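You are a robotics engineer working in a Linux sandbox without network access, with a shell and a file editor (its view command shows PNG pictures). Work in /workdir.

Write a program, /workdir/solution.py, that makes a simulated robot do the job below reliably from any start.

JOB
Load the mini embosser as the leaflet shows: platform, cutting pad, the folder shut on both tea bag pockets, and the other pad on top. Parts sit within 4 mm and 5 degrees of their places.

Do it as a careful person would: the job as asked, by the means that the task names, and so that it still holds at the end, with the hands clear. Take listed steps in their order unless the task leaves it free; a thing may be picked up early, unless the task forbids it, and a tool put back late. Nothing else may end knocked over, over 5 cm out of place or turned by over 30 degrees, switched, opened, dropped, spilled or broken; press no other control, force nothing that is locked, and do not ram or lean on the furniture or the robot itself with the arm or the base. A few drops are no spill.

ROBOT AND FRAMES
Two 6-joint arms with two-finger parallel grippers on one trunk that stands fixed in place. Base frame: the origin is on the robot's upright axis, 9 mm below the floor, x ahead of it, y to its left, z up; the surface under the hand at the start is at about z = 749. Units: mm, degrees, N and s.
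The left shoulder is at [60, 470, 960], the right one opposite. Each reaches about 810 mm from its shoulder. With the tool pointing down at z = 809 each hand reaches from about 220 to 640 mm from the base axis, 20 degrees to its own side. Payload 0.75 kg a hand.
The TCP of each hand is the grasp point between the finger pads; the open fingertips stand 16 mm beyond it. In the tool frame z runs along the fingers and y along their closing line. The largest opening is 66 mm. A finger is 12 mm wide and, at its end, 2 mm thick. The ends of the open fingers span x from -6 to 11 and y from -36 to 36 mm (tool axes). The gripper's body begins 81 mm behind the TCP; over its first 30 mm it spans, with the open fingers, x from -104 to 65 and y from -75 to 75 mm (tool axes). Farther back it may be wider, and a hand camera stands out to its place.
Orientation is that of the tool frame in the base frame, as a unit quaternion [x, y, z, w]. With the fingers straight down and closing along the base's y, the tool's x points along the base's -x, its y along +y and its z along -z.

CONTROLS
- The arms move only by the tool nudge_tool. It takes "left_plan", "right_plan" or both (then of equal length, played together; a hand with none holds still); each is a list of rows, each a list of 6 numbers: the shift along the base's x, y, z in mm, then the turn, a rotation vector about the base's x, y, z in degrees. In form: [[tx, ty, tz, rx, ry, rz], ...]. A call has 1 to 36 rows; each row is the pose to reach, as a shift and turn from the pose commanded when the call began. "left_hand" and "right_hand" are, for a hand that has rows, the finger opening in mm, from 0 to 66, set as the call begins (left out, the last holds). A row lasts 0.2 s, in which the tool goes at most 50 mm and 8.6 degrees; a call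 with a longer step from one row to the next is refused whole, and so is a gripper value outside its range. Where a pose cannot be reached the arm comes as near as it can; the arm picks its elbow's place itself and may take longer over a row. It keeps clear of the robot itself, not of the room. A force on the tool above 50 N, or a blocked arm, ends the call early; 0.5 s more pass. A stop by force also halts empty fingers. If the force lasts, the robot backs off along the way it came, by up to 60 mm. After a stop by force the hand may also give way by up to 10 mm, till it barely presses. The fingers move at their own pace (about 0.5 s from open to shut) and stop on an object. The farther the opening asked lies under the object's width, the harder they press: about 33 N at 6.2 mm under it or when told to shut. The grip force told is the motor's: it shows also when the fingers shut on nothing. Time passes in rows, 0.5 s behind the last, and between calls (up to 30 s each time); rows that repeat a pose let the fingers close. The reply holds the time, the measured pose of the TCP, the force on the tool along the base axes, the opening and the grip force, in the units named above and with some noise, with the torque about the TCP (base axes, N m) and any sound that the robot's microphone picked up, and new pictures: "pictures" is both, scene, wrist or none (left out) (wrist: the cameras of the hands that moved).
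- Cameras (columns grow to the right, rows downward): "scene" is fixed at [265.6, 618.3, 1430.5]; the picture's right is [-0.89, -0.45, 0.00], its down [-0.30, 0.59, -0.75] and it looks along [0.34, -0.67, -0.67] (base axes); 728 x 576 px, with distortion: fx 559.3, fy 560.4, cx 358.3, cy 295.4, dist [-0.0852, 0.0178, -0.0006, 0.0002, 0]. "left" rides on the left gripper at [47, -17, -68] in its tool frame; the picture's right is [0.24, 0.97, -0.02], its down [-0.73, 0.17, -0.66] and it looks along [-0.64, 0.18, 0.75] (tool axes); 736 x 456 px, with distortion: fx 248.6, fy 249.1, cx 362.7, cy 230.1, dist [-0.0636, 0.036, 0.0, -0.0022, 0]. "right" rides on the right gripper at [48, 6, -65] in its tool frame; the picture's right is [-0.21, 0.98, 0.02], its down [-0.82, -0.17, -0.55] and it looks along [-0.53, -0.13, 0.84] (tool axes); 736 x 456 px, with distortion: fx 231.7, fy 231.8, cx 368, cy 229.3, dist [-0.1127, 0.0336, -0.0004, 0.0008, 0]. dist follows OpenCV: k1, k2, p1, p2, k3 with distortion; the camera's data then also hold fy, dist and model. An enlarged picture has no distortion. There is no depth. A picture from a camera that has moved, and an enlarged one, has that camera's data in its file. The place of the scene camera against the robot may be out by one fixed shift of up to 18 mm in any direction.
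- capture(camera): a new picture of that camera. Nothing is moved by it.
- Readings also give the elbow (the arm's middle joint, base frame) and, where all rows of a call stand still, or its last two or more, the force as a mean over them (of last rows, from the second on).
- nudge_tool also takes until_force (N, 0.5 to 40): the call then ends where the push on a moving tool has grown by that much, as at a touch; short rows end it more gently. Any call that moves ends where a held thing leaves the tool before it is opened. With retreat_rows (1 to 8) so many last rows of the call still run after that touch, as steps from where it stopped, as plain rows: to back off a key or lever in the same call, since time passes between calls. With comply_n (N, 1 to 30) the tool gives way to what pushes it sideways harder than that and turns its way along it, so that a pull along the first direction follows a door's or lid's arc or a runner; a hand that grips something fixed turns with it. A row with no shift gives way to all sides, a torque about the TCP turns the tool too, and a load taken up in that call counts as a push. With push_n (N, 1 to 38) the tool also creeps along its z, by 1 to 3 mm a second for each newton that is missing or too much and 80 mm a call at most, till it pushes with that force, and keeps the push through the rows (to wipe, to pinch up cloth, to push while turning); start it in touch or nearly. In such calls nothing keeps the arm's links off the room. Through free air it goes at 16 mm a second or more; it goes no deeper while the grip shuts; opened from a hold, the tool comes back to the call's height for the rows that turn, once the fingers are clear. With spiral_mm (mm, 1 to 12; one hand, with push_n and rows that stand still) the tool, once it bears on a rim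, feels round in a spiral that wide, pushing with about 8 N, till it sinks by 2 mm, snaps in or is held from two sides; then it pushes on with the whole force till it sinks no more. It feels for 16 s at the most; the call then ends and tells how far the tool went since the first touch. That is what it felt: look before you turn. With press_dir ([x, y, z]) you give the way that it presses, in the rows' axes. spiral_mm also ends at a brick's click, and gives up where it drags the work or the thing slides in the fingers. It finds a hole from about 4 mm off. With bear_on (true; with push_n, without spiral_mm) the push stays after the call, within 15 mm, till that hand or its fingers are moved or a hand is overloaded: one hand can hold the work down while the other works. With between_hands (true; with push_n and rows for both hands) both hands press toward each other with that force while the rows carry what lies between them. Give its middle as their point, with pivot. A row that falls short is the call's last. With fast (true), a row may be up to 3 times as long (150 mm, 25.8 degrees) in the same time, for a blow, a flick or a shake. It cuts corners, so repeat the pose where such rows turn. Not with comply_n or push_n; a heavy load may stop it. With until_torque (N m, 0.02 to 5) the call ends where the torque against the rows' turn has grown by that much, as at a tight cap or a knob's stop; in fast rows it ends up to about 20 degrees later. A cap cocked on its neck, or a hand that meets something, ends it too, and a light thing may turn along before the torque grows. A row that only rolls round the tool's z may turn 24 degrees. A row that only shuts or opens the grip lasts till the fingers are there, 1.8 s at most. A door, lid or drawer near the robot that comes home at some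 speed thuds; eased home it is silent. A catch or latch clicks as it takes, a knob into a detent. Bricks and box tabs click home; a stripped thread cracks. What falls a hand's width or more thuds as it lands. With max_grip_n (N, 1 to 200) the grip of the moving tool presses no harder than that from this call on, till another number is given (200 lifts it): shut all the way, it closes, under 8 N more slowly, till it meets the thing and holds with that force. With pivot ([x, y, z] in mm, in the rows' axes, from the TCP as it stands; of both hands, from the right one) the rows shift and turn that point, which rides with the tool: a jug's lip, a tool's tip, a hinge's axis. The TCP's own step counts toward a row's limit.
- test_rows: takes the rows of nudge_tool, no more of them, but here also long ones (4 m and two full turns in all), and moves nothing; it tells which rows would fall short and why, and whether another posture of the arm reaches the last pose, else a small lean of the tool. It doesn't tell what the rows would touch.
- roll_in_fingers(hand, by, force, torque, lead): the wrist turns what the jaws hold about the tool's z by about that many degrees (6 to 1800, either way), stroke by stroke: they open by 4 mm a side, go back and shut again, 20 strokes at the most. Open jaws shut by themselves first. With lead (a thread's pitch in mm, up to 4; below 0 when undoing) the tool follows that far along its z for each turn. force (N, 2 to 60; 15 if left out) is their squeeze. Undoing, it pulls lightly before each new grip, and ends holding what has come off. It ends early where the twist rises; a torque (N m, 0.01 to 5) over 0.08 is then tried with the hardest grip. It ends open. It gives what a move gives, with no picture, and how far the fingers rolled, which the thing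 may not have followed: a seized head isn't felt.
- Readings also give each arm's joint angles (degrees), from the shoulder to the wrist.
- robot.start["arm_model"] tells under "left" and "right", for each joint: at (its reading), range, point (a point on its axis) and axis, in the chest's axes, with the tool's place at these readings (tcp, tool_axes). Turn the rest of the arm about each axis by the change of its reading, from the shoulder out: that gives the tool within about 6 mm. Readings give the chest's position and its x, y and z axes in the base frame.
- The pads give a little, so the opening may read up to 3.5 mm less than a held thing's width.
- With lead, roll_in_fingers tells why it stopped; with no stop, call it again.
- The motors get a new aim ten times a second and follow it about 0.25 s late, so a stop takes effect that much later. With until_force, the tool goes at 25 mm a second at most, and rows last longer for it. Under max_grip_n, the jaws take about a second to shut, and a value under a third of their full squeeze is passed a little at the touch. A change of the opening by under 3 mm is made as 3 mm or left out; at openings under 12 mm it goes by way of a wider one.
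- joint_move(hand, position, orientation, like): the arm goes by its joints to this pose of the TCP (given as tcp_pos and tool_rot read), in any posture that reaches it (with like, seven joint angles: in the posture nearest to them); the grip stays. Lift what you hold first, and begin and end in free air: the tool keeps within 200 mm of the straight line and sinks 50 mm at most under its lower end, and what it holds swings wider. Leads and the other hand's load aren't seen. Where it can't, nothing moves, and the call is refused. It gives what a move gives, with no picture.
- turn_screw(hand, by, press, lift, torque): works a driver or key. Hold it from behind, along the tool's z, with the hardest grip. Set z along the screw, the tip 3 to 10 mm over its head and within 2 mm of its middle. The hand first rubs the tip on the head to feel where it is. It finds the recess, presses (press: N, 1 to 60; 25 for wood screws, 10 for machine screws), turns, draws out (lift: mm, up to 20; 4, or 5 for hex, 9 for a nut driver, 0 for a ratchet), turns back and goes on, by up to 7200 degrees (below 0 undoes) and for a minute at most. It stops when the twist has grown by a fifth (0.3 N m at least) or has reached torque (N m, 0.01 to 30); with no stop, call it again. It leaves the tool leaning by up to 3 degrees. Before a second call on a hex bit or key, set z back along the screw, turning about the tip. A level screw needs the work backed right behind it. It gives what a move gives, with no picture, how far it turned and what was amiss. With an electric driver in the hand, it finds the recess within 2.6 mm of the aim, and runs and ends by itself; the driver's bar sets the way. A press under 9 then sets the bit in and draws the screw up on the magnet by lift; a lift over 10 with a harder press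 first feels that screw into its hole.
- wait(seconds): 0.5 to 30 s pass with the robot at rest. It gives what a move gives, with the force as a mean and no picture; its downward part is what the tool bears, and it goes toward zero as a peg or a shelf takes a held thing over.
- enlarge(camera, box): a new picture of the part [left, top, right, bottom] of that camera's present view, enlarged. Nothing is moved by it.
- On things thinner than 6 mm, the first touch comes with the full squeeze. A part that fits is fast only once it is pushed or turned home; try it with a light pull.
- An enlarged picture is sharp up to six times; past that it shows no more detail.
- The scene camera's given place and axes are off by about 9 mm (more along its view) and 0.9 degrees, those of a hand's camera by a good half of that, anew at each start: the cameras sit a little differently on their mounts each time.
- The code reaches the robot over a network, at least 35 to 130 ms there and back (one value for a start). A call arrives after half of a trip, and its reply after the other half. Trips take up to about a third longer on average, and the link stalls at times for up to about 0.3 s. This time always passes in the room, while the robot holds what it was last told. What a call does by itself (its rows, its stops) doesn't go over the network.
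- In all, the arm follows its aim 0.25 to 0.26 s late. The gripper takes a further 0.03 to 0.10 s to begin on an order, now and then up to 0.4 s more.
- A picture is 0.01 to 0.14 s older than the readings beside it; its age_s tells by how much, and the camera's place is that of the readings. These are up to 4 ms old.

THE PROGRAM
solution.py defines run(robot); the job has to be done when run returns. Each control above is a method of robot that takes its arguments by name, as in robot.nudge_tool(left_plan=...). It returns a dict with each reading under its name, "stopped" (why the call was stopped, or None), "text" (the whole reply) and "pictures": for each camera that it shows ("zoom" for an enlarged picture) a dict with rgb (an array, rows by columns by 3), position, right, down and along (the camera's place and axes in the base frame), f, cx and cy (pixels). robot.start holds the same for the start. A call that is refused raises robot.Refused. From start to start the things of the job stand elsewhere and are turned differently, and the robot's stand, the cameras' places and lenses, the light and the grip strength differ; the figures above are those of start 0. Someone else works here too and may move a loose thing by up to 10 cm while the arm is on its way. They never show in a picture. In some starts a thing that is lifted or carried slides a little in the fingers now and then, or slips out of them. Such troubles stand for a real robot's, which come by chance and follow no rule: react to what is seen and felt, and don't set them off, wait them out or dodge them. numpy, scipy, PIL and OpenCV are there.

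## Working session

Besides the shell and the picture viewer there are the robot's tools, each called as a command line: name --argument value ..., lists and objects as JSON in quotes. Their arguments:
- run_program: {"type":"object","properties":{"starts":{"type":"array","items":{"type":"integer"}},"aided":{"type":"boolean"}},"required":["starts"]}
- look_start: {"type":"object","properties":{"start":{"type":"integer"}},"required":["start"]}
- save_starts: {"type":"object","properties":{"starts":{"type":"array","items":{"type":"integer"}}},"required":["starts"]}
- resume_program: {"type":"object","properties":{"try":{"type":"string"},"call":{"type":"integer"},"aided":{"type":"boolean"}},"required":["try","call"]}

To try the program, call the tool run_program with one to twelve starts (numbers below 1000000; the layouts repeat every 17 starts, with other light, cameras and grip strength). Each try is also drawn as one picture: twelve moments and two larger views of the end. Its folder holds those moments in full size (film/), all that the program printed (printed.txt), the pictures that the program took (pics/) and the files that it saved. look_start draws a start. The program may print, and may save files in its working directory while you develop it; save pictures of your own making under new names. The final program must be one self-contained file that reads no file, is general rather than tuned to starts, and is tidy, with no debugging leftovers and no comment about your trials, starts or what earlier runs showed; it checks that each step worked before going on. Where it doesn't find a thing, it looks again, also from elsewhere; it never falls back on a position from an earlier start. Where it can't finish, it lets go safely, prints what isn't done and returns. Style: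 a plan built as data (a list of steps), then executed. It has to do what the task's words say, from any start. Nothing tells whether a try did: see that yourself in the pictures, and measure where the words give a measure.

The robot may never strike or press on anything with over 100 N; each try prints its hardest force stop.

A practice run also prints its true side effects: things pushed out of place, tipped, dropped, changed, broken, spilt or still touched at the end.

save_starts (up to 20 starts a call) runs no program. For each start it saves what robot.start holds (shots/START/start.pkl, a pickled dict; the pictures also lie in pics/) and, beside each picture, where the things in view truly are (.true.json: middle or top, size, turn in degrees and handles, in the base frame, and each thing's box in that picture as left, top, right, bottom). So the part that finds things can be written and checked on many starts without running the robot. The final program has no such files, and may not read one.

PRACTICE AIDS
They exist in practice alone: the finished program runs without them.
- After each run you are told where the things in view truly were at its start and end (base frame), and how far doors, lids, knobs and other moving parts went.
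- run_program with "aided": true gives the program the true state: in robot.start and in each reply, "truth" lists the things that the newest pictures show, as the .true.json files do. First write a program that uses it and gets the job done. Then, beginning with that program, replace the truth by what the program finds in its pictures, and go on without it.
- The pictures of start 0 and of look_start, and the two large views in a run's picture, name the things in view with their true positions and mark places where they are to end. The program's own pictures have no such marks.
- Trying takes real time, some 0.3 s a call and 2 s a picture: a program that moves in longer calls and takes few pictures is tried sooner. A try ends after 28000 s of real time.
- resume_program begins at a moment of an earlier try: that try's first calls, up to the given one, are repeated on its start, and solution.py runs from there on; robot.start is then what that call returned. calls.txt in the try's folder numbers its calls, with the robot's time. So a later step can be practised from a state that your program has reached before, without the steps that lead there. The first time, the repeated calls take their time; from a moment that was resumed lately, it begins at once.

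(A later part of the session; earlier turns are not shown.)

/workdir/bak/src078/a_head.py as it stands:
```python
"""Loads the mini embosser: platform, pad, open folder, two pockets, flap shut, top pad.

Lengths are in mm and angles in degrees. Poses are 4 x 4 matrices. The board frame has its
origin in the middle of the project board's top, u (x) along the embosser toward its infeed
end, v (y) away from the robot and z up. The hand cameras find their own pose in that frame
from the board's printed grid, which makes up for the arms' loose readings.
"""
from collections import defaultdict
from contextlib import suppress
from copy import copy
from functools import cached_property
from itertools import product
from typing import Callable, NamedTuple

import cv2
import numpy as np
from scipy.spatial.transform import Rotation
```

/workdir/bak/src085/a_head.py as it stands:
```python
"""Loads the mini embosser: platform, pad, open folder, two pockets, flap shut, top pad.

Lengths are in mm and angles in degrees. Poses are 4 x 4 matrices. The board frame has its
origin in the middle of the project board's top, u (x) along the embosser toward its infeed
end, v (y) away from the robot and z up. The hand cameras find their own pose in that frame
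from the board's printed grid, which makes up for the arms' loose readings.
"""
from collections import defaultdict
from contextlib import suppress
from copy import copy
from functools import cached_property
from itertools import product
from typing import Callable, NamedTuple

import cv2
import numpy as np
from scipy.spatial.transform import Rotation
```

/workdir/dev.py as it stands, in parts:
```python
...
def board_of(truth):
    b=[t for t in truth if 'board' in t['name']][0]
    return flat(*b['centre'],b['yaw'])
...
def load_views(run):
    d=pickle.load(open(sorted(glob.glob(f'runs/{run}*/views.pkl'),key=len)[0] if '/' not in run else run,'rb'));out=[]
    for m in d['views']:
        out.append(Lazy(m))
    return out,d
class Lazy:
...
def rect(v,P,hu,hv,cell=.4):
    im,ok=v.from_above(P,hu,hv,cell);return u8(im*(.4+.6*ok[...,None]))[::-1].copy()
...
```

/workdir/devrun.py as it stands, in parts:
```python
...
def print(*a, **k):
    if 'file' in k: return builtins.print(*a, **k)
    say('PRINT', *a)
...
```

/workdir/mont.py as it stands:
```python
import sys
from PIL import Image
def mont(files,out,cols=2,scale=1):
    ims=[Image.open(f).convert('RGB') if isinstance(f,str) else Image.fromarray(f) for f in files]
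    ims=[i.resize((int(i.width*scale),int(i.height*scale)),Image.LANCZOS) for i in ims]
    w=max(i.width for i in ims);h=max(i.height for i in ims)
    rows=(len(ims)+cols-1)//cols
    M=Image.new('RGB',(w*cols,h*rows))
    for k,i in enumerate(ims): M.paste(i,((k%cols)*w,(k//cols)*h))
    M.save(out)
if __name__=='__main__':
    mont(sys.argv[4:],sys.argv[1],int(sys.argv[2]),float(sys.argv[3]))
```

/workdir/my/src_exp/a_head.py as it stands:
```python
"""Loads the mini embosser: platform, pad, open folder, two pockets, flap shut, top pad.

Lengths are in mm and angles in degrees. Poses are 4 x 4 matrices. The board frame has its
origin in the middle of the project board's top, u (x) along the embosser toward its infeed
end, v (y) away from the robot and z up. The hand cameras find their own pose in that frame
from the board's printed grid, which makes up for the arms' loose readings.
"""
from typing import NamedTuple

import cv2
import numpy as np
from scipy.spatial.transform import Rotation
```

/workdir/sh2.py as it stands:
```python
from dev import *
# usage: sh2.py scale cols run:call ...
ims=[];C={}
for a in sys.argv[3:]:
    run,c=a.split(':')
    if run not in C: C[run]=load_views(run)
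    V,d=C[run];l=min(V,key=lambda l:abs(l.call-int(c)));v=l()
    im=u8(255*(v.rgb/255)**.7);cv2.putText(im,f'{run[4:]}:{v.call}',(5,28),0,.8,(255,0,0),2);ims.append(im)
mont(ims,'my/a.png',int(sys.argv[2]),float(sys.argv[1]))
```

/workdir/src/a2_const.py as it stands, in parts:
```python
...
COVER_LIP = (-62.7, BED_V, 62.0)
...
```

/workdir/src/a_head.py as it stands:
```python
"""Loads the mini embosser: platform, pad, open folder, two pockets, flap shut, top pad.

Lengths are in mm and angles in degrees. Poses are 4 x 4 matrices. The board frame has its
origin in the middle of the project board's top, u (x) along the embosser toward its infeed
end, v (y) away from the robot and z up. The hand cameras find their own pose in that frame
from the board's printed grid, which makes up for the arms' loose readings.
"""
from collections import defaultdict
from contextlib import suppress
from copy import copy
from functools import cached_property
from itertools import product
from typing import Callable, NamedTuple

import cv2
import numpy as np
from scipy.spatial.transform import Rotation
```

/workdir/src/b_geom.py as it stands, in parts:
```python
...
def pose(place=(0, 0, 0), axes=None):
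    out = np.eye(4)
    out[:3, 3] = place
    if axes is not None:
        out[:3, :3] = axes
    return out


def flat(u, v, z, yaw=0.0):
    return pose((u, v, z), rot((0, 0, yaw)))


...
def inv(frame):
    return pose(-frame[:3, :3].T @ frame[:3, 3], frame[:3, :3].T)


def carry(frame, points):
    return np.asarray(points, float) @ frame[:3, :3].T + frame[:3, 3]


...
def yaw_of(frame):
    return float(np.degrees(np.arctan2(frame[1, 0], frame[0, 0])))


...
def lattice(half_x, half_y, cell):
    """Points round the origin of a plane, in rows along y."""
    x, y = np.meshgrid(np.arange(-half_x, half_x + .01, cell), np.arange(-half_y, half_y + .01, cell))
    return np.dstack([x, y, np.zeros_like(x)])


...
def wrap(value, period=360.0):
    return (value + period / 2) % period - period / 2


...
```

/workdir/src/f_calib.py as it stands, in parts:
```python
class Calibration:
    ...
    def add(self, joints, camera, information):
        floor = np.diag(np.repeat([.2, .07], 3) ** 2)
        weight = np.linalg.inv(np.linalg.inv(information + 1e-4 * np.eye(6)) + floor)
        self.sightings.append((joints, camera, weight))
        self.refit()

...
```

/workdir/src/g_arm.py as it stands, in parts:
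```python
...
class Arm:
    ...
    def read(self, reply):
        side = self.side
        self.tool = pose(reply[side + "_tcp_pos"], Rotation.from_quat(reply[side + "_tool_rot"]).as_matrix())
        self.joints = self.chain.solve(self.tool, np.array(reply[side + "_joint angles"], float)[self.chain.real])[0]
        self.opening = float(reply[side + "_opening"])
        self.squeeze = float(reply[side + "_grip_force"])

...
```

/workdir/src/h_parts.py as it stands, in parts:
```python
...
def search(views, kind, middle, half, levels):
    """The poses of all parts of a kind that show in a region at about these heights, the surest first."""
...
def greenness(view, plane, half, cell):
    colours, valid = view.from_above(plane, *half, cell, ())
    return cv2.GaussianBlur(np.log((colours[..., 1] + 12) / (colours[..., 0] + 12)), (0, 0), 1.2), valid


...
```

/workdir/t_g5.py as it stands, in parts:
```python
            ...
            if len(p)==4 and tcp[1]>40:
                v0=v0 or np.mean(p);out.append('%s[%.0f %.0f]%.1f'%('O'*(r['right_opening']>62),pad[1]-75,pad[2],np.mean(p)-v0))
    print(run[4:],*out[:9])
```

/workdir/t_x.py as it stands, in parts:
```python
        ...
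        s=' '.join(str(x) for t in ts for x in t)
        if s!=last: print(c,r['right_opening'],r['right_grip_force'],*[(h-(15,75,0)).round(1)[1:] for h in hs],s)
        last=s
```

```bash
cd /workdir && cat devlog.py devrun.py | cut -c1-220; ls runs | wc -l; du -sh runs; df -h /workdir | tail -1
```

```text
# ---- development logging (never part of the final program)
import pickle, traceback, time
np.set_printoptions(precision=2, suppress=True, linewidth=200)
DEV = {"views": [], "calls": 0, "log": open("dev.txt", "w"), "replies": []}
def say(*a):
    print(f"[{DEV['calls']}]", *a, file=DEV["log"], flush=True)
class Logged:
    def __init__(self, robot):
        self._r = robot; self.start = robot.start; self.Refused = robot.Refused
    def __getattr__(self, name):
        f = getattr(self._r, name)
        def call(**k):
            DEV["calls"] += 1
            r = f(**k)
            DEV["last"] = r
            DEV["replies"].append((DEV["calls"], name, {a: b for a, b in r.items() if a not in ("pictures",)}))
            t = r.get("text", "")
            if r.get("stopped") or "sound" in t or "hear" in t: say("!!", r.get("stopped"), [l for l in t.splitlines() if "sound" in l or "hear" in l])
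            return r
        return call
_picture = Arm.picture
def _logged_picture(self, reply):
    v = _picture(self, reply)
    p = reply["pictures"][self.side]
    v.call = DEV["calls"]
    DEV["views"].append(dict(call=DEV["calls"], side=self.side, pic={a: b for a, b in p.items() if a != "rgb"}, frame=v.frame, tip=v.tip,
        joints=v.joints, opening=v.opening, located=v.located, clear=np.packbits(v.clear), truth=reply.get("truth"),
        jpg=cv2.imencode(".png", np.asarray(p["rgb"])[..., :3])[1]))
    return v
Arm.picture = _logged_picture
def dev_run(body, robot):
    t = time.process_time()
    try: body(Logged(robot))
    except Exception:
        say(traceback.format_exc()); print(traceback.format_exc()[-400:])
    finally:
        say("cpu", time.process_time() - t)
        pickle.dump(dict(views=DEV["views"], replies=DEV["replies"], start={a: b for a, b in robot.start.items() if a != "pictures"}), open("views.pkl", "wb"))

def checkpoint(name, *arms):
    out = []
    for a in arms:
        d = {k: v for k, v in vars(a).items() if k not in ("robot", "chain", "model")}
        out.append((d, vars(a.chain), {k: v for k, v in vars(a.model).items() if k != "chain"}))
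    pickle.dump(out, open(name + ".ckpt", "wb")); say("checkpoint", name)
def restore(robot, path):
    arms = []
    for d, c, m in pickle.load(open(path, "rb")):
        a = Arm.__new__(Arm); vars(a).update(d); a.robot = robot
        a.chain = Chain.__new__(Chain); vars(a.chain).update(c)
        a.model = Calibration.__new__(Calibration); vars(a.model).update(m); a.model.chain = a.chain
        arms.append(a)
    return arms

# ---- development: log the steps against the truth (never part of the final program)
import builtins
def print(*a, **k):
    if 'file' in k: return builtins.print(*a, **k)
    say('PRINT', *a)
DEV['T'] = {}
def true_now(name, near=None):
    st = DEV['start'].get('truth')
    if not st: return ''
    b = [t for t in st if 'board' in t['name']][0]; B = inv(flat(*b['centre'], b['yaw']))
    for c, n, r in DEV['replies'][::-1]:
        ts = [t for t in r.get('truth') or [] if name in t['name']]
        if ts:
            t = ts[0] if near is None else min(ts, key=lambda t: norm(carry(B, t['centre']) - near[:3, 3]))
            return f"TRUE{carry(B, t['centre']).round()} {wrap(t['yaw'] - b['yaw']) if 'yaw' in t else ''} t{t.get('tilt', '')} {t.get('now', '')}"
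def tname(kind): return {'folder': 'embossing folder', 'shut folder': 'embossing folder'}.get(kind.name, kind.name)
def fs(f): return None if f is None else f"{f[:3, 3].round(1)} {yaw_of(f):.1f} t{tilt_of(f):.0f}"
def wrapf(name, after):
    f = globals()[name]
    def g(*a, **k):
        r = f(*a, **k); after(r, *a); return r
    g.__name__ = name; globals()[name] = g
wrapf('take', lambda r, bench, kind, lying, *a: say('took', kind.name, fs(lying), true_now(tname(kind), lying), 'open', bench.right.opening, bench.right.squeeze, 'held', r[0][:3, 3]))
wrapf('in_hand', lambda r, arm, view, kind, held, seen: say(' hand', (r[:3, 3] - held[:3, 3]).round(1), 'droop 0', fs(view.tip @ inv(r)), true_now(tname(kind), view.tip)))
wrapf('scoop', lambda r, bench, folder, *a: say('scooped', fs(folder), '->', fs(bench.left.tip @ inv(r)), true_now('embossing folder')))
wrapf('check_pinch', lambda r, arm: say(' pinch', arm.side, arm.opening, fs(arm.tip @ inv(pose(HINGE) @ FLAP_PINCH) @ pose((0, 56.3, -1))) if arm.side == 'right' else '', true_now('flap')))
wrapf('measure_pinch', lambda r, bench: say('measured', between(FLAP_PINCH, r).round(1), fs(bench.right.tip @ inv(r) @ pose((0, 28.5, -1))), true_now('flap')))
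wrapf('drag', lambda r, bench, arm, a, b, *c: say('slid', *([] if arm is bench.right else [fs(a), np.round(b), true_now('embossing folder')])))
wrapf('misfit', lambda r, bench, *a: say('misfit', between(POCKETS_PLACE, r[0] @ POCKETS_PLACE)[[0, 1, 5]].round(1), *np.round(r[1:], 2)) if a else 0)
wrapf('push_across', lambda r, bench, kind, lying, way, along: say('pushed %.0f %.1f' % (along, way)))
wrapf('push_inward', lambda r, bench, kind, lying, way: say('pushed in %.1f' % way))
for _n in ('see_part', 'see_layer', 'see_open_folder', 'see_shut_folder'):
    wrapf(_n, lambda r, bench, step, b, a: say('CHECK', step.kind.name, fs(r), true_now(tname(step.kind), step.place), true_now('flap') if bench.flap_up else '', true_now('embossing folder') if step is PLAN[-1] else ''))
PLAN = [s._replace(**{k: globals()[getattr(s, k).__name__] for k in ('act', 'check', 'mend')}) if isinstance(s, Step) else s for s in PLAN]
def save_bench(name, bench):
    checkpoint(name, bench.left, bench.right)
    pickle.dump({k: v for k, v in dict(loose={a.name: b for a, b in bench.loose.items()}, laid={a.name: b for a, b in bench.laid.items()}, flap_up=bench.flap_up).items()}, open(name + '.bench', 'wb'))
wrapf('work_at', lambda r, bench, step: save_bench(f'step{sum(map(len, bench.laid.values()))}', bench))
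def load_bench(robot, name):
    bench = Bench.__new__(Bench); K = {k.name: k for k in (PLATFORM, PAD, FOLDER, FLAP, POCKET, SHUT_FOLDER)}
    bench.left, bench.right = restore(robot, name + '.ckpt'); d = pickle.load(open(name + '.bench', 'rb'))
    bench.loose, bench.laid = (defaultdict(list, {K[a]: b for a, b in d[w].items()}) for w in ('loose', 'laid'))
    bench.flap_up = d['flap_up']; bench.holder = None; bench.bed = np.eye(4); bench.looks = defaultdict(list); bench.mishaps = defaultdict(int)
    return bench
RESUME = None
def resumed(robot):
    bench = load_bench(robot, RESUME)
    for step in PLAN[2 + int(RESUME[-1]):]: step.carry_out(bench)
STOP = 8
_run = run
def run(robot):
    DEV['start'] = robot.start
    del PLAN[2 + STOP + (STOP > 6):]
    dev_run(resumed if RESUME else _run, robot)
232
16G	runs
/dev/vda        252G   19G   63G  23% /
```

```bash
cd /workdir && cat > t_bed3.py <<'E'
from dev import *
# cache of inspect views
out=[]
for p in sorted(glob.glob('runs/0[5-8]*_start*/views.pkl')):
    run=p.split('/')[1]
    if run[:3] not in ('054','055','059','060','072','073','074','075','076','082','083','086'): continue
    try: V,d=load_views(p)
    except Exception as e: print(run,e); continue
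    if not d['start'].get('truth') or len(V)<40: continue
    B=inv(board_of(d['start']['truth']));got=[]
    for l in V:
        m=l.m;t=m['tip'][:3,3]
        if l.side=='right' and l.call>25 and -30<t[0]<42 and 55<t[1]<100 and t[2]>105 and m['opening']>60 and m['located']:
            e=[x for x in m['truth'] or [] if 'embosser' in x['name']];b=[x for x in m['truth'] or [] if 'board' in x['name']]
            if e and b:
                Bn=inv(flat(*b[0]['centre'],b[0]['yaw']));E=Bn@flat(*e[0]['centre'],e[0]['yaw'])@pose((77.5,0,0))
                got.append((run,m,np.r_[E[:2,3]-(15,75),yaw_of(E)]))
    out+=got[::3]
pickle.dump(out,open('my/beds.pkl','wb'));print(len(out),len({o[0] for o in out}))
E
python3 t_bed3.py; cat > t_bed4.py <<'E'
from dev import *
out=pickle.load(open('my/beds.pkl','rb'));ims=[];seen=set();rows=[]
for run,m,T in out:
    if run in seen: continue
    seen.add(run);v=Lazy(m)()
    half, cell, lip= (45, 85), .5, pose(COVER_LIP)
    green, valid = greenness(v, lip, half, cell)
    g=lattice(*half,cell)
    prof=[np.median(green[(abs(g[...,0]-x)<.6)&(abs(g[...,1]+8)<25)]) for x in (-20,-10,-6,-3,-1,1,3,6,10)]
    rows.append((prof[3]-prof[6],run,np.round(prof,2),round(float(np.median(green)),2),v))
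rows.sort(key=lambda r:r[0])
for r in rows[:10]+rows[-3:]: print(r[1],r[2],r[3])
for r in rows[:5]+rows[-1:]:
    v=r[4];ims.append(rect(v,pose(COVER_LIP),45,85,.5))
mont(ims,'my/a.png',6,1.2)
E
python3 t_bed4.py
```

```text
382 68
086_start116 [ 0.42  0.19  0.1   0.06  0.04  0.02  0.    0.01 -0.01] 0.03
055_start34 [ 0.36  0.22  0.2   0.18  0.13  0.02 -0.03 -0.05 -0.06] -0.01
054_start34 [ 0.35  0.22  0.2   0.18  0.13  0.03 -0.05 -0.06 -0.07] -0.01
086_start114 [0.48 0.36 0.34 0.33 0.27 0.17 0.08 0.07 0.02] 0.13
055_start42 [ 0.35  0.27  0.26  0.24  0.19  0.07 -0.01 -0.02 -0.04] 0.03
055_start39 [ 0.35  0.28  0.26  0.25  0.19  0.08 -0.01 -0.03 -0.02] 0.06
054_start40 [ 0.26  0.17  0.16  0.15  0.1  -0.03 -0.11 -0.12 -0.11] -0.07
054_start42 [ 0.34  0.26  0.25  0.24  0.18  0.05 -0.02 -0.02 -0.04] 0.03
059_start53 [ 0.41  0.25  0.23  0.2   0.15  0.02 -0.06 -0.08 -0.08] -0.0
060_start70 [ 0.43  0.29  0.27  0.25  0.2   0.07 -0.01 -0.02 -0.04] 0.04
072_start106 [ 0.76  0.72  0.69  0.69  0.46  0.12  0.02  0.01 -0.  ] 0.13
072_start110 [ 0.73  0.66  0.65  0.64  0.42  0.03 -0.08 -0.09 -0.1 ] 0.02
082_start110 [ 0.72  0.67  0.64  0.65  0.47  0.06 -0.08 -0.09 -0.11] 0.02
```

View /workdir/my/a.png

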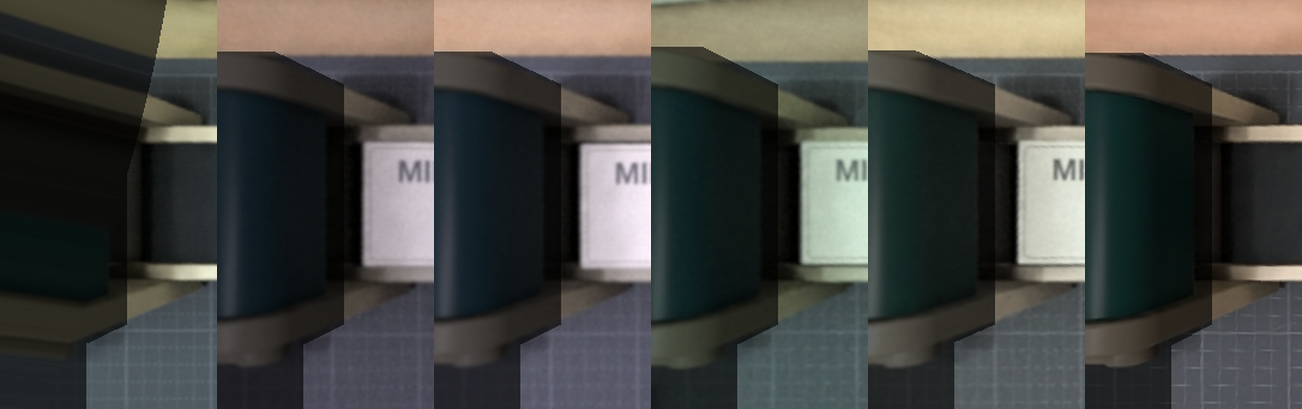

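```bash
cd /workdir && python3 sh2.py .9 2 086_start116:78 086_start116:145 086_start114:62 086_start115:70; cat src/c_view.py
```

```text
# ---------------------------------------------------------------- pictures

def without_grid(image):
    return cv2.morphologyEx(image, cv2.MORPH_OPEN, np.ones((5, 5), np.uint8))


class View:
    """One picture with its lens; `frame` is the camera's pose in the frame of the work."""

    def __init__(self, picture):
        self.rgb = np.asarray(picture["rgb"])[..., :3].astype(np.float32)
        self.rows, self.cols = self.rgb.shape[:2]
        self.focal = np.array([picture["f"], picture.get("fy") or picture["f"]], float)
        self.centre = np.array([picture["cx"], picture["cy"]], float)
        dist = picture.get("dist")
        self.dist = np.zeros(5) if dist is None else np.array(dist, float)
        axes = np.array([picture["right"], picture["down"], picture["along"]], float).T
        self.told = pose(picture["position"], Rotation.from_matrix(axes).as_matrix())
        self.frame = self.told
        self.clear = np.ones((self.rows, self.cols), bool)
        self.log = np.log(self.rgb + 12)
        self.plain = without_grid(self.log)
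        corners = np.array([[0, 0], [self.cols, 0], [0, self.rows], [self.cols, self.rows]])
        self.widest = (self.rays(corners)[:, :2] ** 2).sum(1).max() * 1.2

    def distort(self, x, y):
        k1, k2, p1, p2, k3 = self.dist
        r2 = x * x + y * y
        gain = 1 + r2 * (k1 + r2 * (k2 + r2 * k3))
        return (x * gain + 2 * p1 * x * y + p2 * (r2 + 2 * x * x),
                y * gain + p1 * (r2 + 2 * y * y) + 2 * p2 * x * y)

    def rays(self, pixels):
        """Directions of pixels in the camera's frame, with z = 1."""
        k1, k2, _, _, k3 = self.dist
        goal = (np.asarray(pixels, float) - self.centre) / self.focal
        radii = np.linspace(0, 3, 600)
        seen = np.maximum.accumulate(radii * (1 + k1 * radii ** 2 + k2 * radii ** 4 + k3 * radii ** 6))
        aim = goal
        for _ in range(3):
            plain = unit(aim) * np.interp(norm(aim), seen, radii)[:, None]
            aim = aim + goal - np.stack(self.distort(*plain.T), 1)
        return np.c_[plain, np.ones(len(plain))]

    def pixels(self, points, frame=None):
        """Where points of the work's frame show; far outside the picture if they do not."""
        local = carry(inv(self.frame if frame is None else frame), points)
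        depth = np.maximum(local[..., 2], 1e-3)
        x, y = local[..., 0] / depth, local[..., 1] / depth
        out = np.stack(self.distort(x, y), -1) * self.focal + self.centre
        out[x * x + y * y > self.widest] = -1e4
        return out

    def shows(self, pixels, margin=2):
        col, row = pixels[..., 0], pixels[..., 1]
        inside = (col > margin) & (col < self.cols - 1 - margin) & (row > margin) & (row < self.rows - 1 - margin)
        return inside & self.clear[np.where(inside, row + .5, 0).astype(int), np.where(inside, col + .5, 0).astype(int)]

    def sample(self, image, pixels):
        return cv2.remap(image, pixels.astype(np.float32), None, cv2.INTER_LINEAR, borderMode=cv2.BORDER_REPLICATE)

    def on_plane(self, pixels, z=0.0):
        rays = self.rays(pixels) @ self.frame[:3, :3].T
        return self.frame[:3, 3] + rays * ((z - self.frame[2, 3]) / np.minimum(rays[:, 2], -1e-3))[:, None]

    def from_above(self, plane, half_u, half_v, cell, screens=EMBOSSER):
        """The picture laid out on a plane round its origin (rows along y), and where it is valid."""
        points = carry(plane, lattice(half_u, half_v, cell))
        pixels = self.pixels(points)
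        return self.sample(self.rgb, pixels), self.shows(pixels) & ~hidden(self.frame[:3, 3], points, screens)

    def ground(self):
        """The log colour of the bare board."""
        colours, valid = self.from_above(np.eye(4), *GRID_HALF, 3.7)
        colours = np.log(colours[valid] + 12) if valid.any() else self.log[self.clear]
        order = np.argsort(colours.mean(1))
        return np.median(colours[order[len(order) // 4:len(order) // 2 + 1]], 0)

    @cached_property
    def in_green(self):
        """The picture for finding edges, with all but the green things left out."""
        red, green, _ = np.moveaxis(self.log - self.ground(), 2, 0)
        return np.dstack([cv2.GaussianBlur(green - red, (0, 0), 1).clip(.05, .45)] * 3)

    @cached_property
    def seamless(self):
        """The picture for finding edges, without thin dark lines such as the shade along a hinge."""
        return without_grid(cv2.morphologyEx(self.log, cv2.MORPH_CLOSE, np.ones((3, 3), np.uint8)))

    def showing(self, plain):
        view = copy(self)
        view.plain = plain
        return view
```

View /workdir/my/a.png

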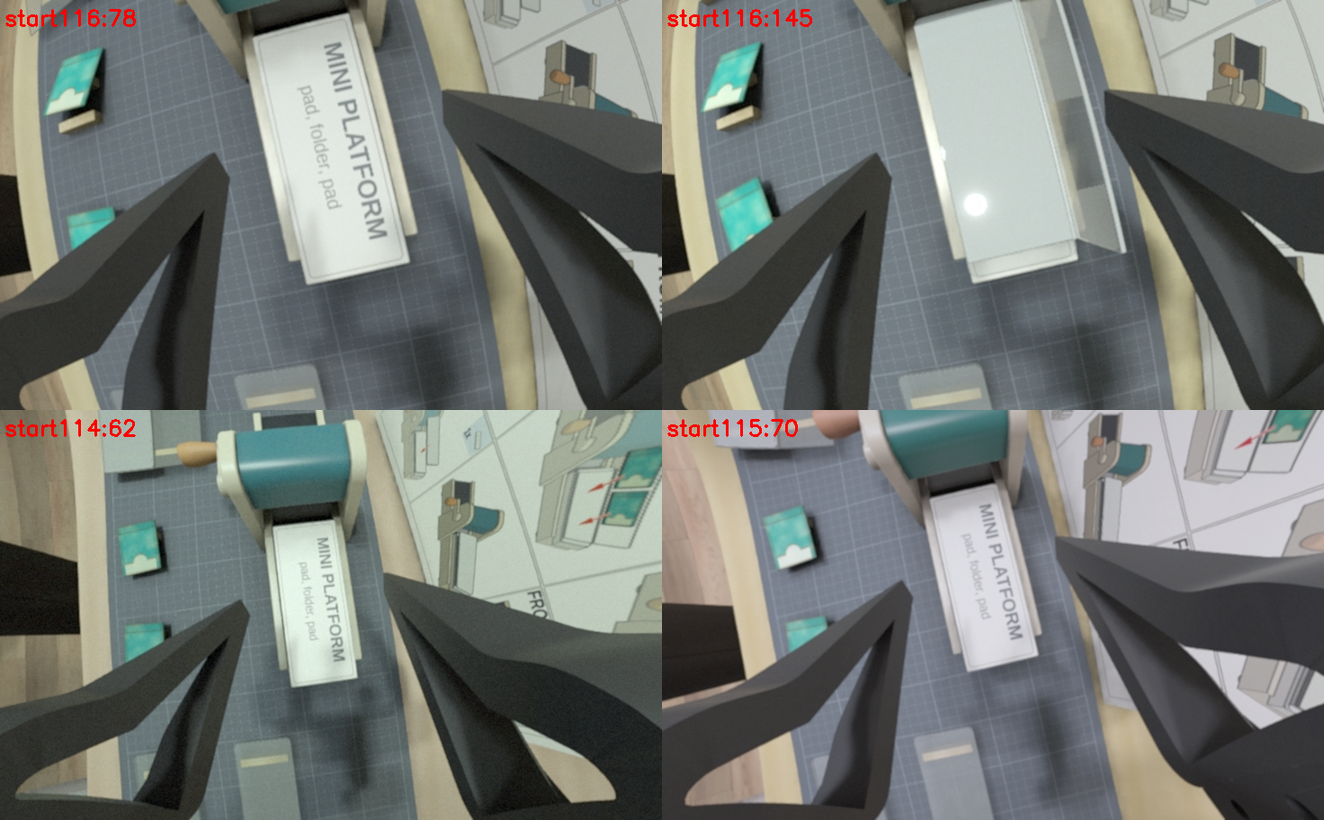

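```bash
cd /workdir && cat src/g_arm.py
```

```text
# ---------------------------------------------------------------- moving an arm

class Trouble(Exception):
    """A step did not go as planned."""


class Missing(Trouble):
    """A part is nowhere on the board."""


class OutOfReach(Trouble):
    """None of the ways to do something suits the arm."""


def first_of(ways):
    for way in ways:
        return way
    raise OutOfReach("it is out of the arm's reach")


def cut_short(reply):
    """Why a move ended early, if it did."""
    return reply["stopped"] or ("out of reach" if "out of reach" in reply["text"] else None)


def tip_pose(place, yaw=0.0, lean=0.0, roll=0.0):
    """Fingers down and closing along v, camera toward -u; lean takes the wrist toward +u, roll toward -v."""
    return pose(place, rot((0, 0, yaw)) @ rot((roll, 0, 0)) @ np.diag([-1.0, 1, -1]) @ rot((0, lean, 0)))


def line_of(start, end, step, turn):
    """Poses from one to the other, the first left out."""
    way = between(start, end)
    count = int(max(1, np.ceil(norm(way[:3]) / step), np.ceil(norm(way[3:]) / turn)))
    return [moved(start, way * (i + 1) / count) for i in range(count)]


class Arm:
    """One arm, steered by the true pose of its fingertips in the board frame."""

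    def __init__(self, robot, side):
        self.robot, self.side = robot, side
        self.chain = Chain(robot.start, side)
        self.read(robot.start)
        view = View(robot.start["pictures"][side])
        self.focal = view.focal[0]
        self.sight = unit(view.rays(np.mgrid[:view.rows:2, :view.cols:2][::-1].reshape(2, -1).T + .5)).astype(np.float32)
        self.sight = self.sight.reshape((view.rows + 1) // 2, -1, 3)
        self.model = Calibration(self.chain, flat(*WORKSPACE, -90), inv(self.tool @ pose(TIP)) @ view.told)
        self.command = self.joints + self.chain.sag(self.joints)
        self.heading = np.zeros(6)
        self.berth = 3.0        # that the hand gives the robot's stand
        # For each joint: its steady lag, its dead band and its passing jitter, with their covariance.
        self.servo = np.c_[np.zeros(6), DEAD_BAND, np.zeros(6)]
        self.servo_doubt = np.array([np.diag([.4, .03 + .12 * band, jitter]) ** 2
                                     for band, jitter in zip(DEAD_BAND, JOINT_JITTER)])

    def read(self, reply):
        side = self.side
        self.tool = pose(reply[side + "_tcp_pos"], Rotation.from_quat(reply[side + "_tool_rot"]).as_matrix())
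        self.joints = self.chain.solve(self.tool, np.array(reply[side + "_joint angles"], float)[self.chain.real])[0]
        self.opening = float(reply[side + "_opening"])
        self.squeeze = float(reply[side + "_grip_force"])

    @property
    def tip(self):
        return self.model.tip(self.joints)

    def posture(self, goal):
        """The joints for a pose, with elbow up and wrist unflipped; None if it is out of easy reach."""
        tool = inv(self.model.base) @ goal
        shoulder = self.chain.points[1]
        hand = norm(self.chain.tool[:3, 3] - self.chain.points[4]) + TIP[2]
        reach = tool[:3, 3] - tool[:3, 2] * hand - shoulder
        if norm(reach) > 602:
            return None
        swing = np.degrees(np.arctan2(reach[1], reach[0]))
        seed = np.array([swing * self.chain.axes[0, 2], 35, 80, 0, 66, 0])
        first = self.model.tip(seed)
        first_axes = rot(np.degrees(np.cross(first[:3, 2], goal[:3, 2]))) @ first[:3, :3]
        spin = self.chain.links(seed)[2][5] @ self.chain.forward(seed)[:3, 2]
        seed[5] = spin * yaw_of(first_axes.T @ goal[:3, :3])
        joints, miss = seed, 0.0
        for via in line_of(self.model.tip(seed), goal, 100, 20):
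            joints, miss = self.model.joints_for(via, joints)
        joints[5] = wrap(joints[5])
        return joints if miss < .1 and self.easy(joints, 1.5) else None

    def room(self, margin):
        """The joints' least and greatest angles, with neither elbow nor wrist stretched straight."""
        low, high = (self.chain.limits + (margin, -margin)).T
        low[[2, 4]] = 20 + 5 * margin, 6 + 5 * margin
        return low, high

    def easy(self, joints, margin):
        return bool(inside(joints, self.room(margin)))

    def route(self, joints, goals, step=25.0, turn=6.0, margin=0.0):
        """The joints along straight lines through the poses, or None if the arm cannot follow them."""
        path, here = [], self.model.tip(joints)
        for goal in goals:
            for via in line_of(here, goal, step, turn):
                last, (joints, miss) = joints, self.model.joints_for(via, joints)
                if miss > 1 or not self.easy(joints, margin) or np.abs(joints - last).max() > 40:
                    return None
                path.append(joints)
            here = goal
        return path

    def can_pass(self, first, *others):
        joints = self.posture(first)
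        return joints is not None and self.route(joints, others, margin=1.2) is not None

    def move(self, *goals, step=25.0, turn=6.0, grip=None, look=False):
        """Goes through the poses along straight lines; gives a picture from the end if asked to look."""
        path = self.route(self.joints, goals, step, turn)
        if path is None:
            raise Trouble(f"the {self.side} arm cannot reach {np.round(goals[-1][:3, 3])}")
        return self.follow(path, grip, look)

    def press(self, goal):
        """A slow move in touch with something, which tells nothing about the joints' own lag."""
        servo = self.servo.copy()
        self.move(goal, step=2.5, turn=2)
        self.servo = servo

    def draw_back(self, *way):
        """Shifts the hand out of a tight spot; where it cannot go straight, it turns a little."""
        goal, path = shifted(self.tip, *way), [self.joints]
        for via in line_of(self.tip, goal, 15, 6):
            path.append(np.clip(self.model.joints_to(via[:3, 3], path[-1]), *self.room(.3)))
        self.follow(self.route(self.joints, [goal], 15) or path[1:], None, False)

    def swing(self, goal, floor=0.0, grip=None, look=False):
        """Goes to a pose by the joints, so that the wrist unwinds; the tips keep above `floor` on the way."""
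        end = self.posture(goal)
        if end is None:
            raise Trouble(f"the {self.side} arm cannot reach {np.round(goal[:3, 3])}")
        start, origin = self.joints, self.tip[:3, 3]
        count = int(max(2, np.abs(end - start).max() / 6, norm(goal[:3, 3] - origin) / 25)) + 1
        path = []
        for share in np.linspace(0, 1, count + 1)[1:]:
            joints = start + (end - start) * share
            place = origin + (goal[:3, 3] - origin) * share
            place[2] = max(place[2], min(floor, goal[2, 3] + 40 * count * (1 - share)))
            straight = self.model.joints_to(place, joints)
            path.append(straight if self.easy(straight, 0) else joints)
        return self.follow(path, grip, look)

    def follow(self, path, grip, look):
        """Plays joint angles, leading each joint by its dead band."""
        if np.abs(path[-1] - ([self.joints] + path)[-2]).max() > 1:
            before = ([self.joints] + path)[-2]
            path = path[:-1] + [before + (path[-1] - before) * share for share in (.55, .85, 1)]
        commands, heading, last = [], self.heading, self.joints
        for count, joints in enumerate(path):
            turned = np.where(np.abs(joints - last) > .04, np.sign(joints - last), heading)
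            lead = self.servo[:, 0] + self.servo[:, 1] * turned + self.servo[:, 2] * .75 * .9 ** count
            if np.abs(turned - heading)[1] > .5:
                commands.append(last + self.chain.sag(last) + lead - .15 * self.servo[:, 1] * turned)
            commands.append(joints + self.chain.sag(joints) + lead)
            heading, last = turned, np.where(np.abs(joints - last) > .04, joints, last)
        start = self.joints
        reply = self.send(commands, grip, look)
        self.learn(heading, start, len(path))
        return self.picture(reply) if look else None

    def send(self, commands, grip, look):
        side, reply, options = self.side, None, {}
        poses, here = [], self.chain.forward(self.command)
        for command in commands:
            poses += line_of(here, self.chain.forward(command), 45, 7)
            here = poses[-1]
        poses.append(here)
        if grip is not None:
            options[side + "_hand"] = float(np.clip(grip, 0, WIDE_OPEN))
        origin = self.chain.forward(self.command)
        while poses:
            rows = []
            while poses and len(rows) < 36 and (not rows or norm(np.array(rows[-1][3:])) < 100):
                here = poses.pop(0)
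                rows.append(between(origin, here).tolist())
            if look and not poses:
                options["pictures"] = "wrist"
            reply = self.call(rows, **options)
            origin = here
            if cut_short(reply):
                raise Trouble(f"the {side} arm did not get there: {cut_short(reply)}")
        self.command = commands[-1]
        return reply

    def learn(self, heading, start, rows):
        """Updates each joint's lag and dead band from where it came to rest."""
        lag = self.command - self.joints - self.chain.sag(self.joints)
        travel = self.joints - start
        fade = .75 * .9 ** (rows - 1)
        for j in range(6):
            decay = np.diag([1, 1, fade])
            state = decay @ self.servo[j]
            drift = min(.03 + .012 * np.abs(travel).max(), .3)
            doubt = decay @ self.servo_doubt[j] @ decay + np.diag(
                [drift ** 2, (.25 * drift * DEAD_BAND[j]) ** 2, JOINT_JITTER[j] ** 2 * (1 - fade ** 2)])
            slack = (lag[j] - state[0] - state[2]) / state[1]
            self.heading[j] = heading[j] if abs(travel[j]) > .05 or rows > 3 else np.clip(slack, -1, 1)
            if abs(self.heading[j]) == 1:
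                row = np.array([1, self.heading[j], 1])
                gain = doubt @ row / (row @ doubt @ row + .04 ** 2)
                state = state + gain * (lag[j] - row @ state)
                doubt = doubt - np.outer(gain, row @ doubt)
            state[1] = np.clip(state[1], .5 * DEAD_BAND[j], 1.6 * DEAD_BAND[j])
            self.servo[j], self.servo_doubt[j] = state, doubt

    def settle(self, goal, within=(1.0, .6, .7), tries=7, spare=0.0):
        """Corrects the pose till it is within these distances (along, across the jaws, up) of the goal.

        It may stay higher by `spare`, so that it does not bear on what it touches.
        """
        across = unit(goal[:3, 1] * (1, 1, 0))
        axes = np.array([np.cross(across, (0, 0, 1)), across, (0, 0, 1)])
        for attempt in range(tries + 1):
            aim = shifted(goal, z=np.clip(self.tip[2, 3] - goal[2, 3], 0, spare))
            miss = between(self.tip, aim)
            off = max((np.abs(axes @ miss[:3]) / within).max(), abs(miss[5]) / within[1], norm(miss[3:]) / (2 * within[1]))
            if off < 1 + .08 * attempt or attempt == tries:
                return
            self.move(aim, step=8)

    def jaws(self, opening, **options):
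        """Sets the fingers and waits for them."""
        self.call([[0.0] * 6] * 2, **{self.side + "_hand": float(opening)}, **options)

    def call(self, rows, **options):
        """One call of nudge_tool. If it is cut short, the robot takes the pose that it has got to as its command."""
        try:
            reply = self.robot.nudge_tool(**{self.side + "_plan": rows}, **options)
        except self.robot.Refused as refusal:
            raise Trouble(f"a move of the {self.side} arm was refused: {refusal}") from refusal
        self.read(reply)
        if cut_short(reply):
            self.berth += 3 * (not reply["stopped"])
            self.command = self.joints + self.chain.sag(self.joints) + self.servo[:, 0]
            self.servo_doubt[:, 0, 0] += 1
            self.heading = np.zeros(6)
        return reply

    def look(self):
        return self.picture(self.robot.capture(camera=self.side))

    def picture(self, reply):
        """The hand camera's view with its pose in the board frame; each one also betters the calibration."""
        view = View(reply["pictures"][self.side])
        view.opening = self.opening
        view.clear = ~cv2.resize(self.finger_mask().astype(np.uint8), (view.cols, view.rows),
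                                 interpolation=cv2.INTER_NEAREST).astype(bool)
        found = find_camera(view, self.model.camera(self.joints)[0], self.model.doubt(self.joints))
        if found is not None:
            self.model.add(self.joints, *found)
        view.located, view.joints = found is not None, self.joints
        view.frame, view.tip = self.model.camera(self.joints)[0], self.tip
        return view

    def finger_mask(self):
        to_camera = inv(self.model.mount)
        margin = .012 if self.model.finger_sightings else .05
        mask = np.zeros(self.sight.shape[:2], bool)
        for side in (-1, 1):
            within = []
            for start, end, outward in FINGER_OUTLINE:
                start, end, out = carry(to_camera, (np.array([start, end, np.add(start, outward)])
                                                    + (0, self.opening / 2, 0)) * (1, side, 1))
                normal = unit(np.cross(start, end))
                within.append(self.sight @ (normal * np.sign(normal @ out)).astype(np.float32) < margin)
            mask |= within[0] & within[1] & (within[2] | within[3])
        return mask
```

```bash
cd /workdir; grep -n "pinch\|measured\|scooped" runs/086_start114/dev.txt | cut -c1-170; grep -h measured runs/08[236]*/dev.txt runs/07[2-6]*/dev.txt | cut -c1-130; python3 sh2.py .9 2 086_start114:132 086_start114:133 086_start114:134 086_start114:149
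```

```text
19:[120]  pinch left 1.4  TRUE[-225.  -60.   81.]  t 180.0
20:[120] scooped [-235.1 -115.2   14.2] 0.0 t0 -> [-226.6 -117.2   73.9] 1.2 t25 TRUE[-226. -116.   73.] 3.0 t25 
21:[122]  pinch left 1.4  TRUE[-83. -90. 116.]  t 180.0
22:[126]  pinch right 1.2 [-83.  -91.1 114.3] 0.1 t65 TRUE[-83. -90. 115.]  t 179.8
23:[130]  pinch right 1.2 [-60.4 -50.5  99.9] -0.1 t45 TRUE[-61. -50. 101.]  t 180.0
24:[138] measured [ 0.6 -2.2 -0.  -0.  -0.  -1.3] [-60.8 -50.1 101.6] 0.8 t45 TRUE[-61. -50. 101.]  t 180.0
25:[140]  pinch right 1.2 [ 22.7  15.9 100.7] -0.1 t93 TRUE[23. 16. 98.]  t 180.0
26:[147]  pinch right 1.2 [ 15.4 104.1  82.3] -0.1 t93 TRUE[ 15. 104.  81.]  t 86.6
[145] measured [ 8.3 -4.8 -0.  -0.   0.   4.3] [-67.7 -45.5 105. ] -3.1 t45 TRUE[-68. -45. 104.]  t 180.0
[411] !! stopped in row 31 (right hand): the arm was blocked (hand on something outside); the commanded pose is now the measured o
[411] PRINT the outer pocket in the folder: the right arm did not get there: stopped in row 31 (right hand): the arm was blocked (
[470] !! stopped in row 1 (right hand): the held thing left the tool; the commanded pose is now the measured one []
[649] !! stopped in row 32 (right hand): the arm was blocked (hand on something outside); the commanded pose is now the measured o
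[649] PRINT the outer pocket in the folder: the right arm did not get there: stopped in row 32 (right hand): the arm was blocked (
[673] !! stopped in row 31 (right hand): the force on the tool passed its limit at 50 N (the readings are from after the stop); th
[673] PRINT the outer pocket in the folder: the right arm did not get there: stopped in row 31 (right hand): the force on the tool
[712] !! stopped in row 32 (right hand): the arm was blocked (hand on something outside); the commanded pose is now the measured o
[712] PRINT the outer pocket in the folder: the right arm did not get there: stopped in row 32 (right hand): the arm was blocked (
[132] measured [-0.5  1.1 -0.  -0.   0.   0.5] [-60.1 -51.8 100.1] -0.5 t45 TRUE[-60. -51.  99.]  t 180.0
[152] measured [ 4.9 -1.  -0.   0.   0.  -2.8] [-64.5 -51.5 100. ] 2.0 t45 TRUE[-64. -51.  99.]  t 180.0
[136] measured [ 3.9 -0.4 -0.  -0.  -0.  -1. ] [-63.  -50.2 102.3] 0.9 t45 TRUE[-63. -49. 102.]  t 180.0
[91] !! stopped in row 11 (right hand): the held thing left the tool; the commanded pose is now the measured one []
[91] PRINT a cutting pad on the platform: the right arm did not get there: stopped in row 11 (right hand): the held thing left the
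[201] measured [ 4.  -0.1 -0.  -0.  -0.  -0. ] [-63.6 -53.2  97.9] 0.4 t44 TRUE[-64. -52.  97.]  t 180.0
[89] measured [ 0.2  0.1 -0.  -0.   0.  -1.2] [-61.  -52.9 101.4] 1.0 t45 TRUE[-61. -51. 101.]  t 180.0
[134] measured [ 6.8 -0.9  0.  -0.   0.  -2.3] [-67.  -52.6  98.9] 1.8 t44 TRUE[-67. -51.  99.]  t 180.0
[133] measured [ 0.9 -0.1  0.  -0.  -0.  -1.7] [-61.2 -52.2  99.3] 1.3 t45 TRUE[-61. -52.  99.]  t 180.0
[85] !! stopped in row 2 (right hand): the held thing left the tool; the commanded pose is now the measured one []
[129] measured [ 5.4 -0.8 -0.  -0.   0.  -1. ] [-65.3 -50.9 100.8] 1.0 t45 TRUE[-65. -50. 100.]  t 180.0
[210] !! stopped in row 2 (right hand): the held thing left the tool; the commanded pose is now the measured one []
[106] measured [-3.   0.3  0.  -0.  -0.   0.3] [-56.4 -52.1  99. ] 0.1 t46 TRUE[-57. -51.  98.]  t 180.0
[146] measured [ 6.6 -1.1 -0.  -0.   0.  -1.3] [-44.8 -70.9  99.5] 1.0 t45 TRUE[-44. -70.  99.]  t 179.7
[135] measured [ 3.1 -1.7 -0.  -0.  -0.  -1.3] [-63.9 -50.2 101.8] 0.9 t45 TRUE[-64. -50. 101.]  t 178.9
[138] measured [ 0.6 -2.2 -0.  -0.  -0.  -1.3] [-60.8 -50.1 101.6] 0.8 t45 TRUE[-61. -50. 101.]  t 180.0
[118] measured [-0.9  4.2 -0.   0.  -0.   0.7] [-61.2 -54.4  98.9] -0.8 t45 TRUE[-61. -53.  99.]  t 179.6
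[134] measured [ 8.8  0.6  0.   0.   0.  -2.6] [-68.9 -55.6  98.8] 1.9 t45 TRUE[-69. -55.  98.]  t 180.0
[198] measured [ 0.9 -2.  -0.   0.   0.   0.2] [-61.5 -48.3 103.6] -0.4 t45 TRUE[-61. -47. 103.]  t 180.0
[172] !! stopped in row 8 (right hand): the held thing left the tool; the commanded pose is now the measured one []
[172] PRINT the platform on the embosser's bed: the right arm did not get there: stopped in row 8 (right hand): the held thing lef
[253] measured [ 7.4 -1.1  0.   0.  -0.  -3.5] [-66.6 -51.  101. ] 2.7 t45 TRUE[-67. -51. 100.]  t 180.0
[395] !! stopped in row 8 (right hand): the held thing left the tool; the commanded pose is now the measured one []
[395] PRINT the other pad on top: the right arm did not get there: stopped in row 8 (right hand): the held thing left the tool; th
[480] !! stopped in row 1 (right hand): the force on the tool passed its limit at 64 N (the readings are from after the stop); the
[513] !! stopped in row 3 (right hand): the force on the tool passed its limit at 50 N (the readings are from after the stop); the
[513] PRINT the other pad on top: the right arm did not get there: stopped in row 3 (right hand): the force on the tool passed its
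[532] !! stopped in row 2 (right hand): the force on the tool passed its limit at 50 N (the readings are from after the stop); the
[532] PRINT the other pad on top: the right arm did not get there: stopped in row 2 (right hand): the force on the tool passed its
[116] measured [ 1.1 -0.9 -0.  -0.   0.  -0.8] [-60.3 -49.7 101.7] 0.4 t46 TRUE[-60. -50. 101.]  t 180.0
[90] measured [-1.   0.4 -0.  -0.  -0.  -0.2] [-59.4 -51.8 100.6] 0.0 t45 TRUE[-59. -51. 100.]  t 180.0
[88] !! stopped in row 6 (right hand): the held thing left the tool; the commanded pose is now the measured one []
[88] PRINT a cutting pad on the platform: the right arm did not get there: stopped in row 6 (right hand): the held thing left the 
[163] measured [11.5  2.3 -0.  -0.   0.   0.1] [-70.5 -52.2  98.7] -0.0 t45 TRUE[-71. -50. 100.]  t 180.0
[112] measured [ 8.6  1.1  0.   0.  -0.  -4.2] [-68.  -53.1  96.8] 2.9 t45 TRUE[-68. -51.  97.]  t 180.0
[91] measured [ 0.6  1.  -0.  -0.  -0.  -1.2] [-58.8 -53.4  99.3] 1.0 t45 TRUE[-58. -52. 100.]  t 180.0
[87] !! stopped in row 5 (right hand): the held thing left the tool; the commanded pose is now the measured one []
[87] PRINT a cutting pad on the platform: the right arm did not get there: stopped in row 5 (right hand): the held thing left the 
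[134] measured [ 0.2 -0.5 -0.  -0.  -0.  -0.9] [-61.1 -51.3 101.2] 0.6 t45 TRUE[-61. -51. 100.]  t 180.0
[73] !! stopped in row 6 (right hand): the held thing left the tool; the commanded pose is now the measured one []
[73] PRINT the platform on the embosser's bed: the right arm did not get there: stopped in row 6 (right hand): the held thing left
```

View /workdir/my/a.png

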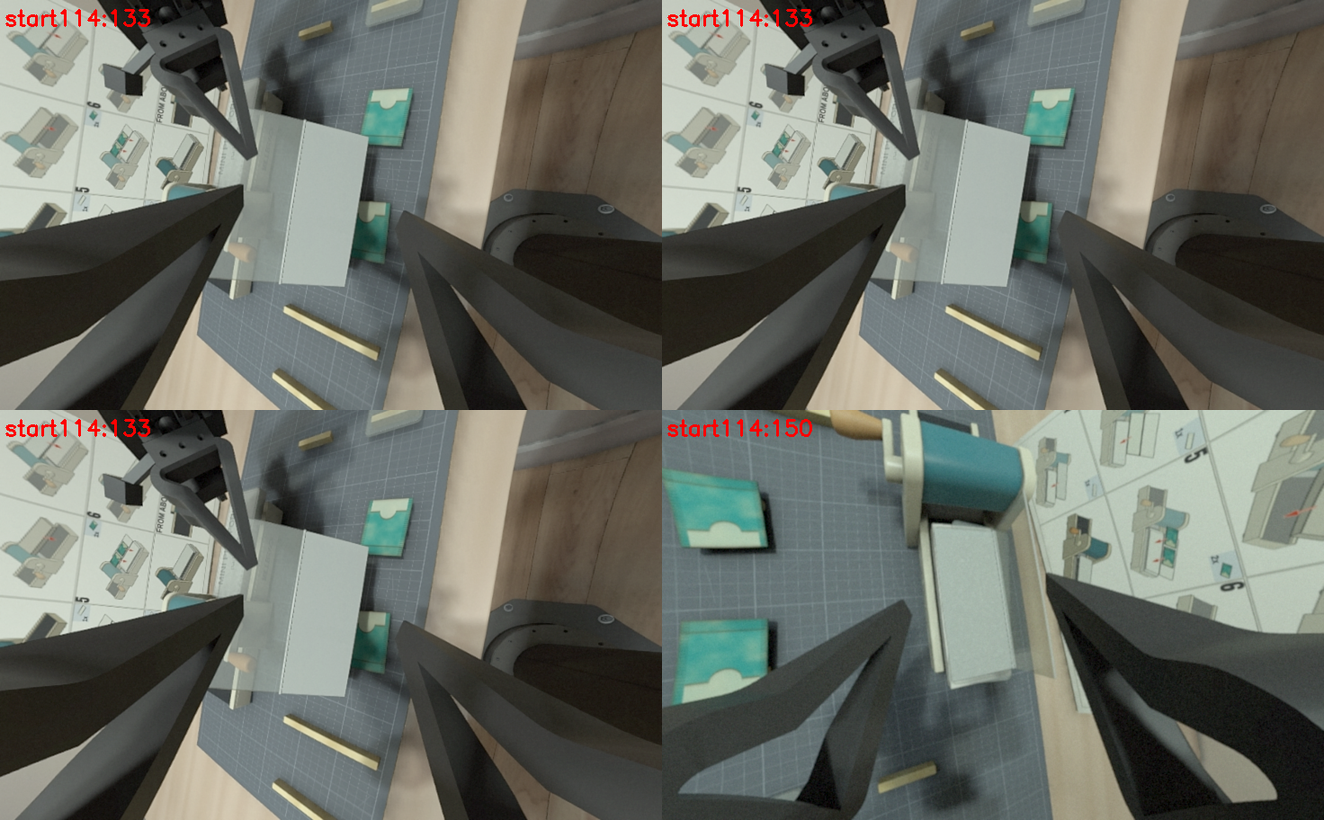

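```bash
cd /workdir && cat > t_rep.py <<'E'
# light cache of replies without pictures
from dev import *
import os
for p in sorted(glob.glob('runs/*_start*/views.pkl')):
    q=p.replace('views.pkl','rep.pkl')
    if int(p[5:8])>=47 and not os.path.exists(q):
        try: d=pickle.load(open(p,'rb'))
        except Exception: continue
        pickle.dump(dict(start=d['start'],replies=d['replies']),open(q,'wb'))
E
python3 t_rep.py; cat > t_sw.py <<'E'
from dev import *
import re
rows=[]
for p in sorted(glob.glob(f'runs/{sys.argv[1]}_start*/rep.pkl')):
    d=pickle.load(open(p,'rb'))
    if not d['start'].get('truth') or not any('board' in t['name'] for t in d['start']['truth']): continue
    txt=open(p.replace('rep.pkl','dev.txt')).read()
    m=re.search(r'\[(\d+)\] measured \[([^\]]*)\]',txt);k=re.search(r'\[(\d+)\] CHECK folder',txt)
    if not m or not k: continue
    c0,c1=int(m.group(1)),int(k.group(1));B=inv(board_of(d['start']['truth']));R={c:r for c,n,r in d['replies']}
    def get(c,name,zmin=35):
        for t in R[c].get('truth') or []:
            if name in t['name'] and carry(B,t['centre'])[2]>zmin: return np.r_[carry(B,t['centre'])-(15,75,0),wrap(t.get('yaw',0)-yaw_of(inv(B)),180)]
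    fo,fl=get(c0+2,'embossing folder'),get(c0+2,'flap')
    pads=[x for x in (get(c,'pad') for c in range(c0,c1+1)) if x is not None]
    if fo is None or fl is None or not pads: continue
    rows.append((p[5:-8],(fo-fl)[0],fo[2],*(pads[-1]-pads[0])[[0,1,3]],R[c0+2]['right_opening'],R[c0+2]['right_grip_force'],float(m.group(2).split()[0])))
print(len(rows),np.percentile([r[1] for r in rows],(0,5,25,50,75,95,100)),np.percentile([r[2] for r in rows],(0,5,25,50,75,95,100)))
for r in rows:
    if abs(r[1])>2.2 or abs(r[4])>1.5 or abs(r[5])>1: print(r[0],np.round(r[1:],1))
E
python3 t_sw.py '*'
```

```text
93 [-0.89 -0.61 -0.1   0.05  0.26  2.2   4.25] [40.  42.6 45.  46.  47.  50.  52. ]
050_start10 [ 3.9 46.   0.1  1.  -1.   1.1 20.7  4.4]
051_start27 [ 0.1 47.  -0.3 -3.   0.   1.2 33.2  3.1]
055_start39 [ 2.9 43.   0.   0.   0.   1.1 33.   0.7]
058_start46 [ 3.3 43.   0.1  1.  -1.   1.  32.7 -1.3]
059_start55 [ 0.1 43.   1.   1.  -2.   1.2 30.4  3.7]
059_start61 [-0.1 45.  -0.8  2.1 -2.   1.  33.2 13.2]
064_start77 [ 2.7 40.  -0.1  1.  -2.   1.  31.8 -0.3]
064_start85 [ 0.1 47.   0.1  3.   0.   1.2 21.4  5.5]
064_start95 [ 0.  46.  -0.2 -2.   0.   1.4 21.6  3.5]
086_start114 [ 4.2 41.   1.8  8.9 -8.   1.2 24.   0.6]
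```

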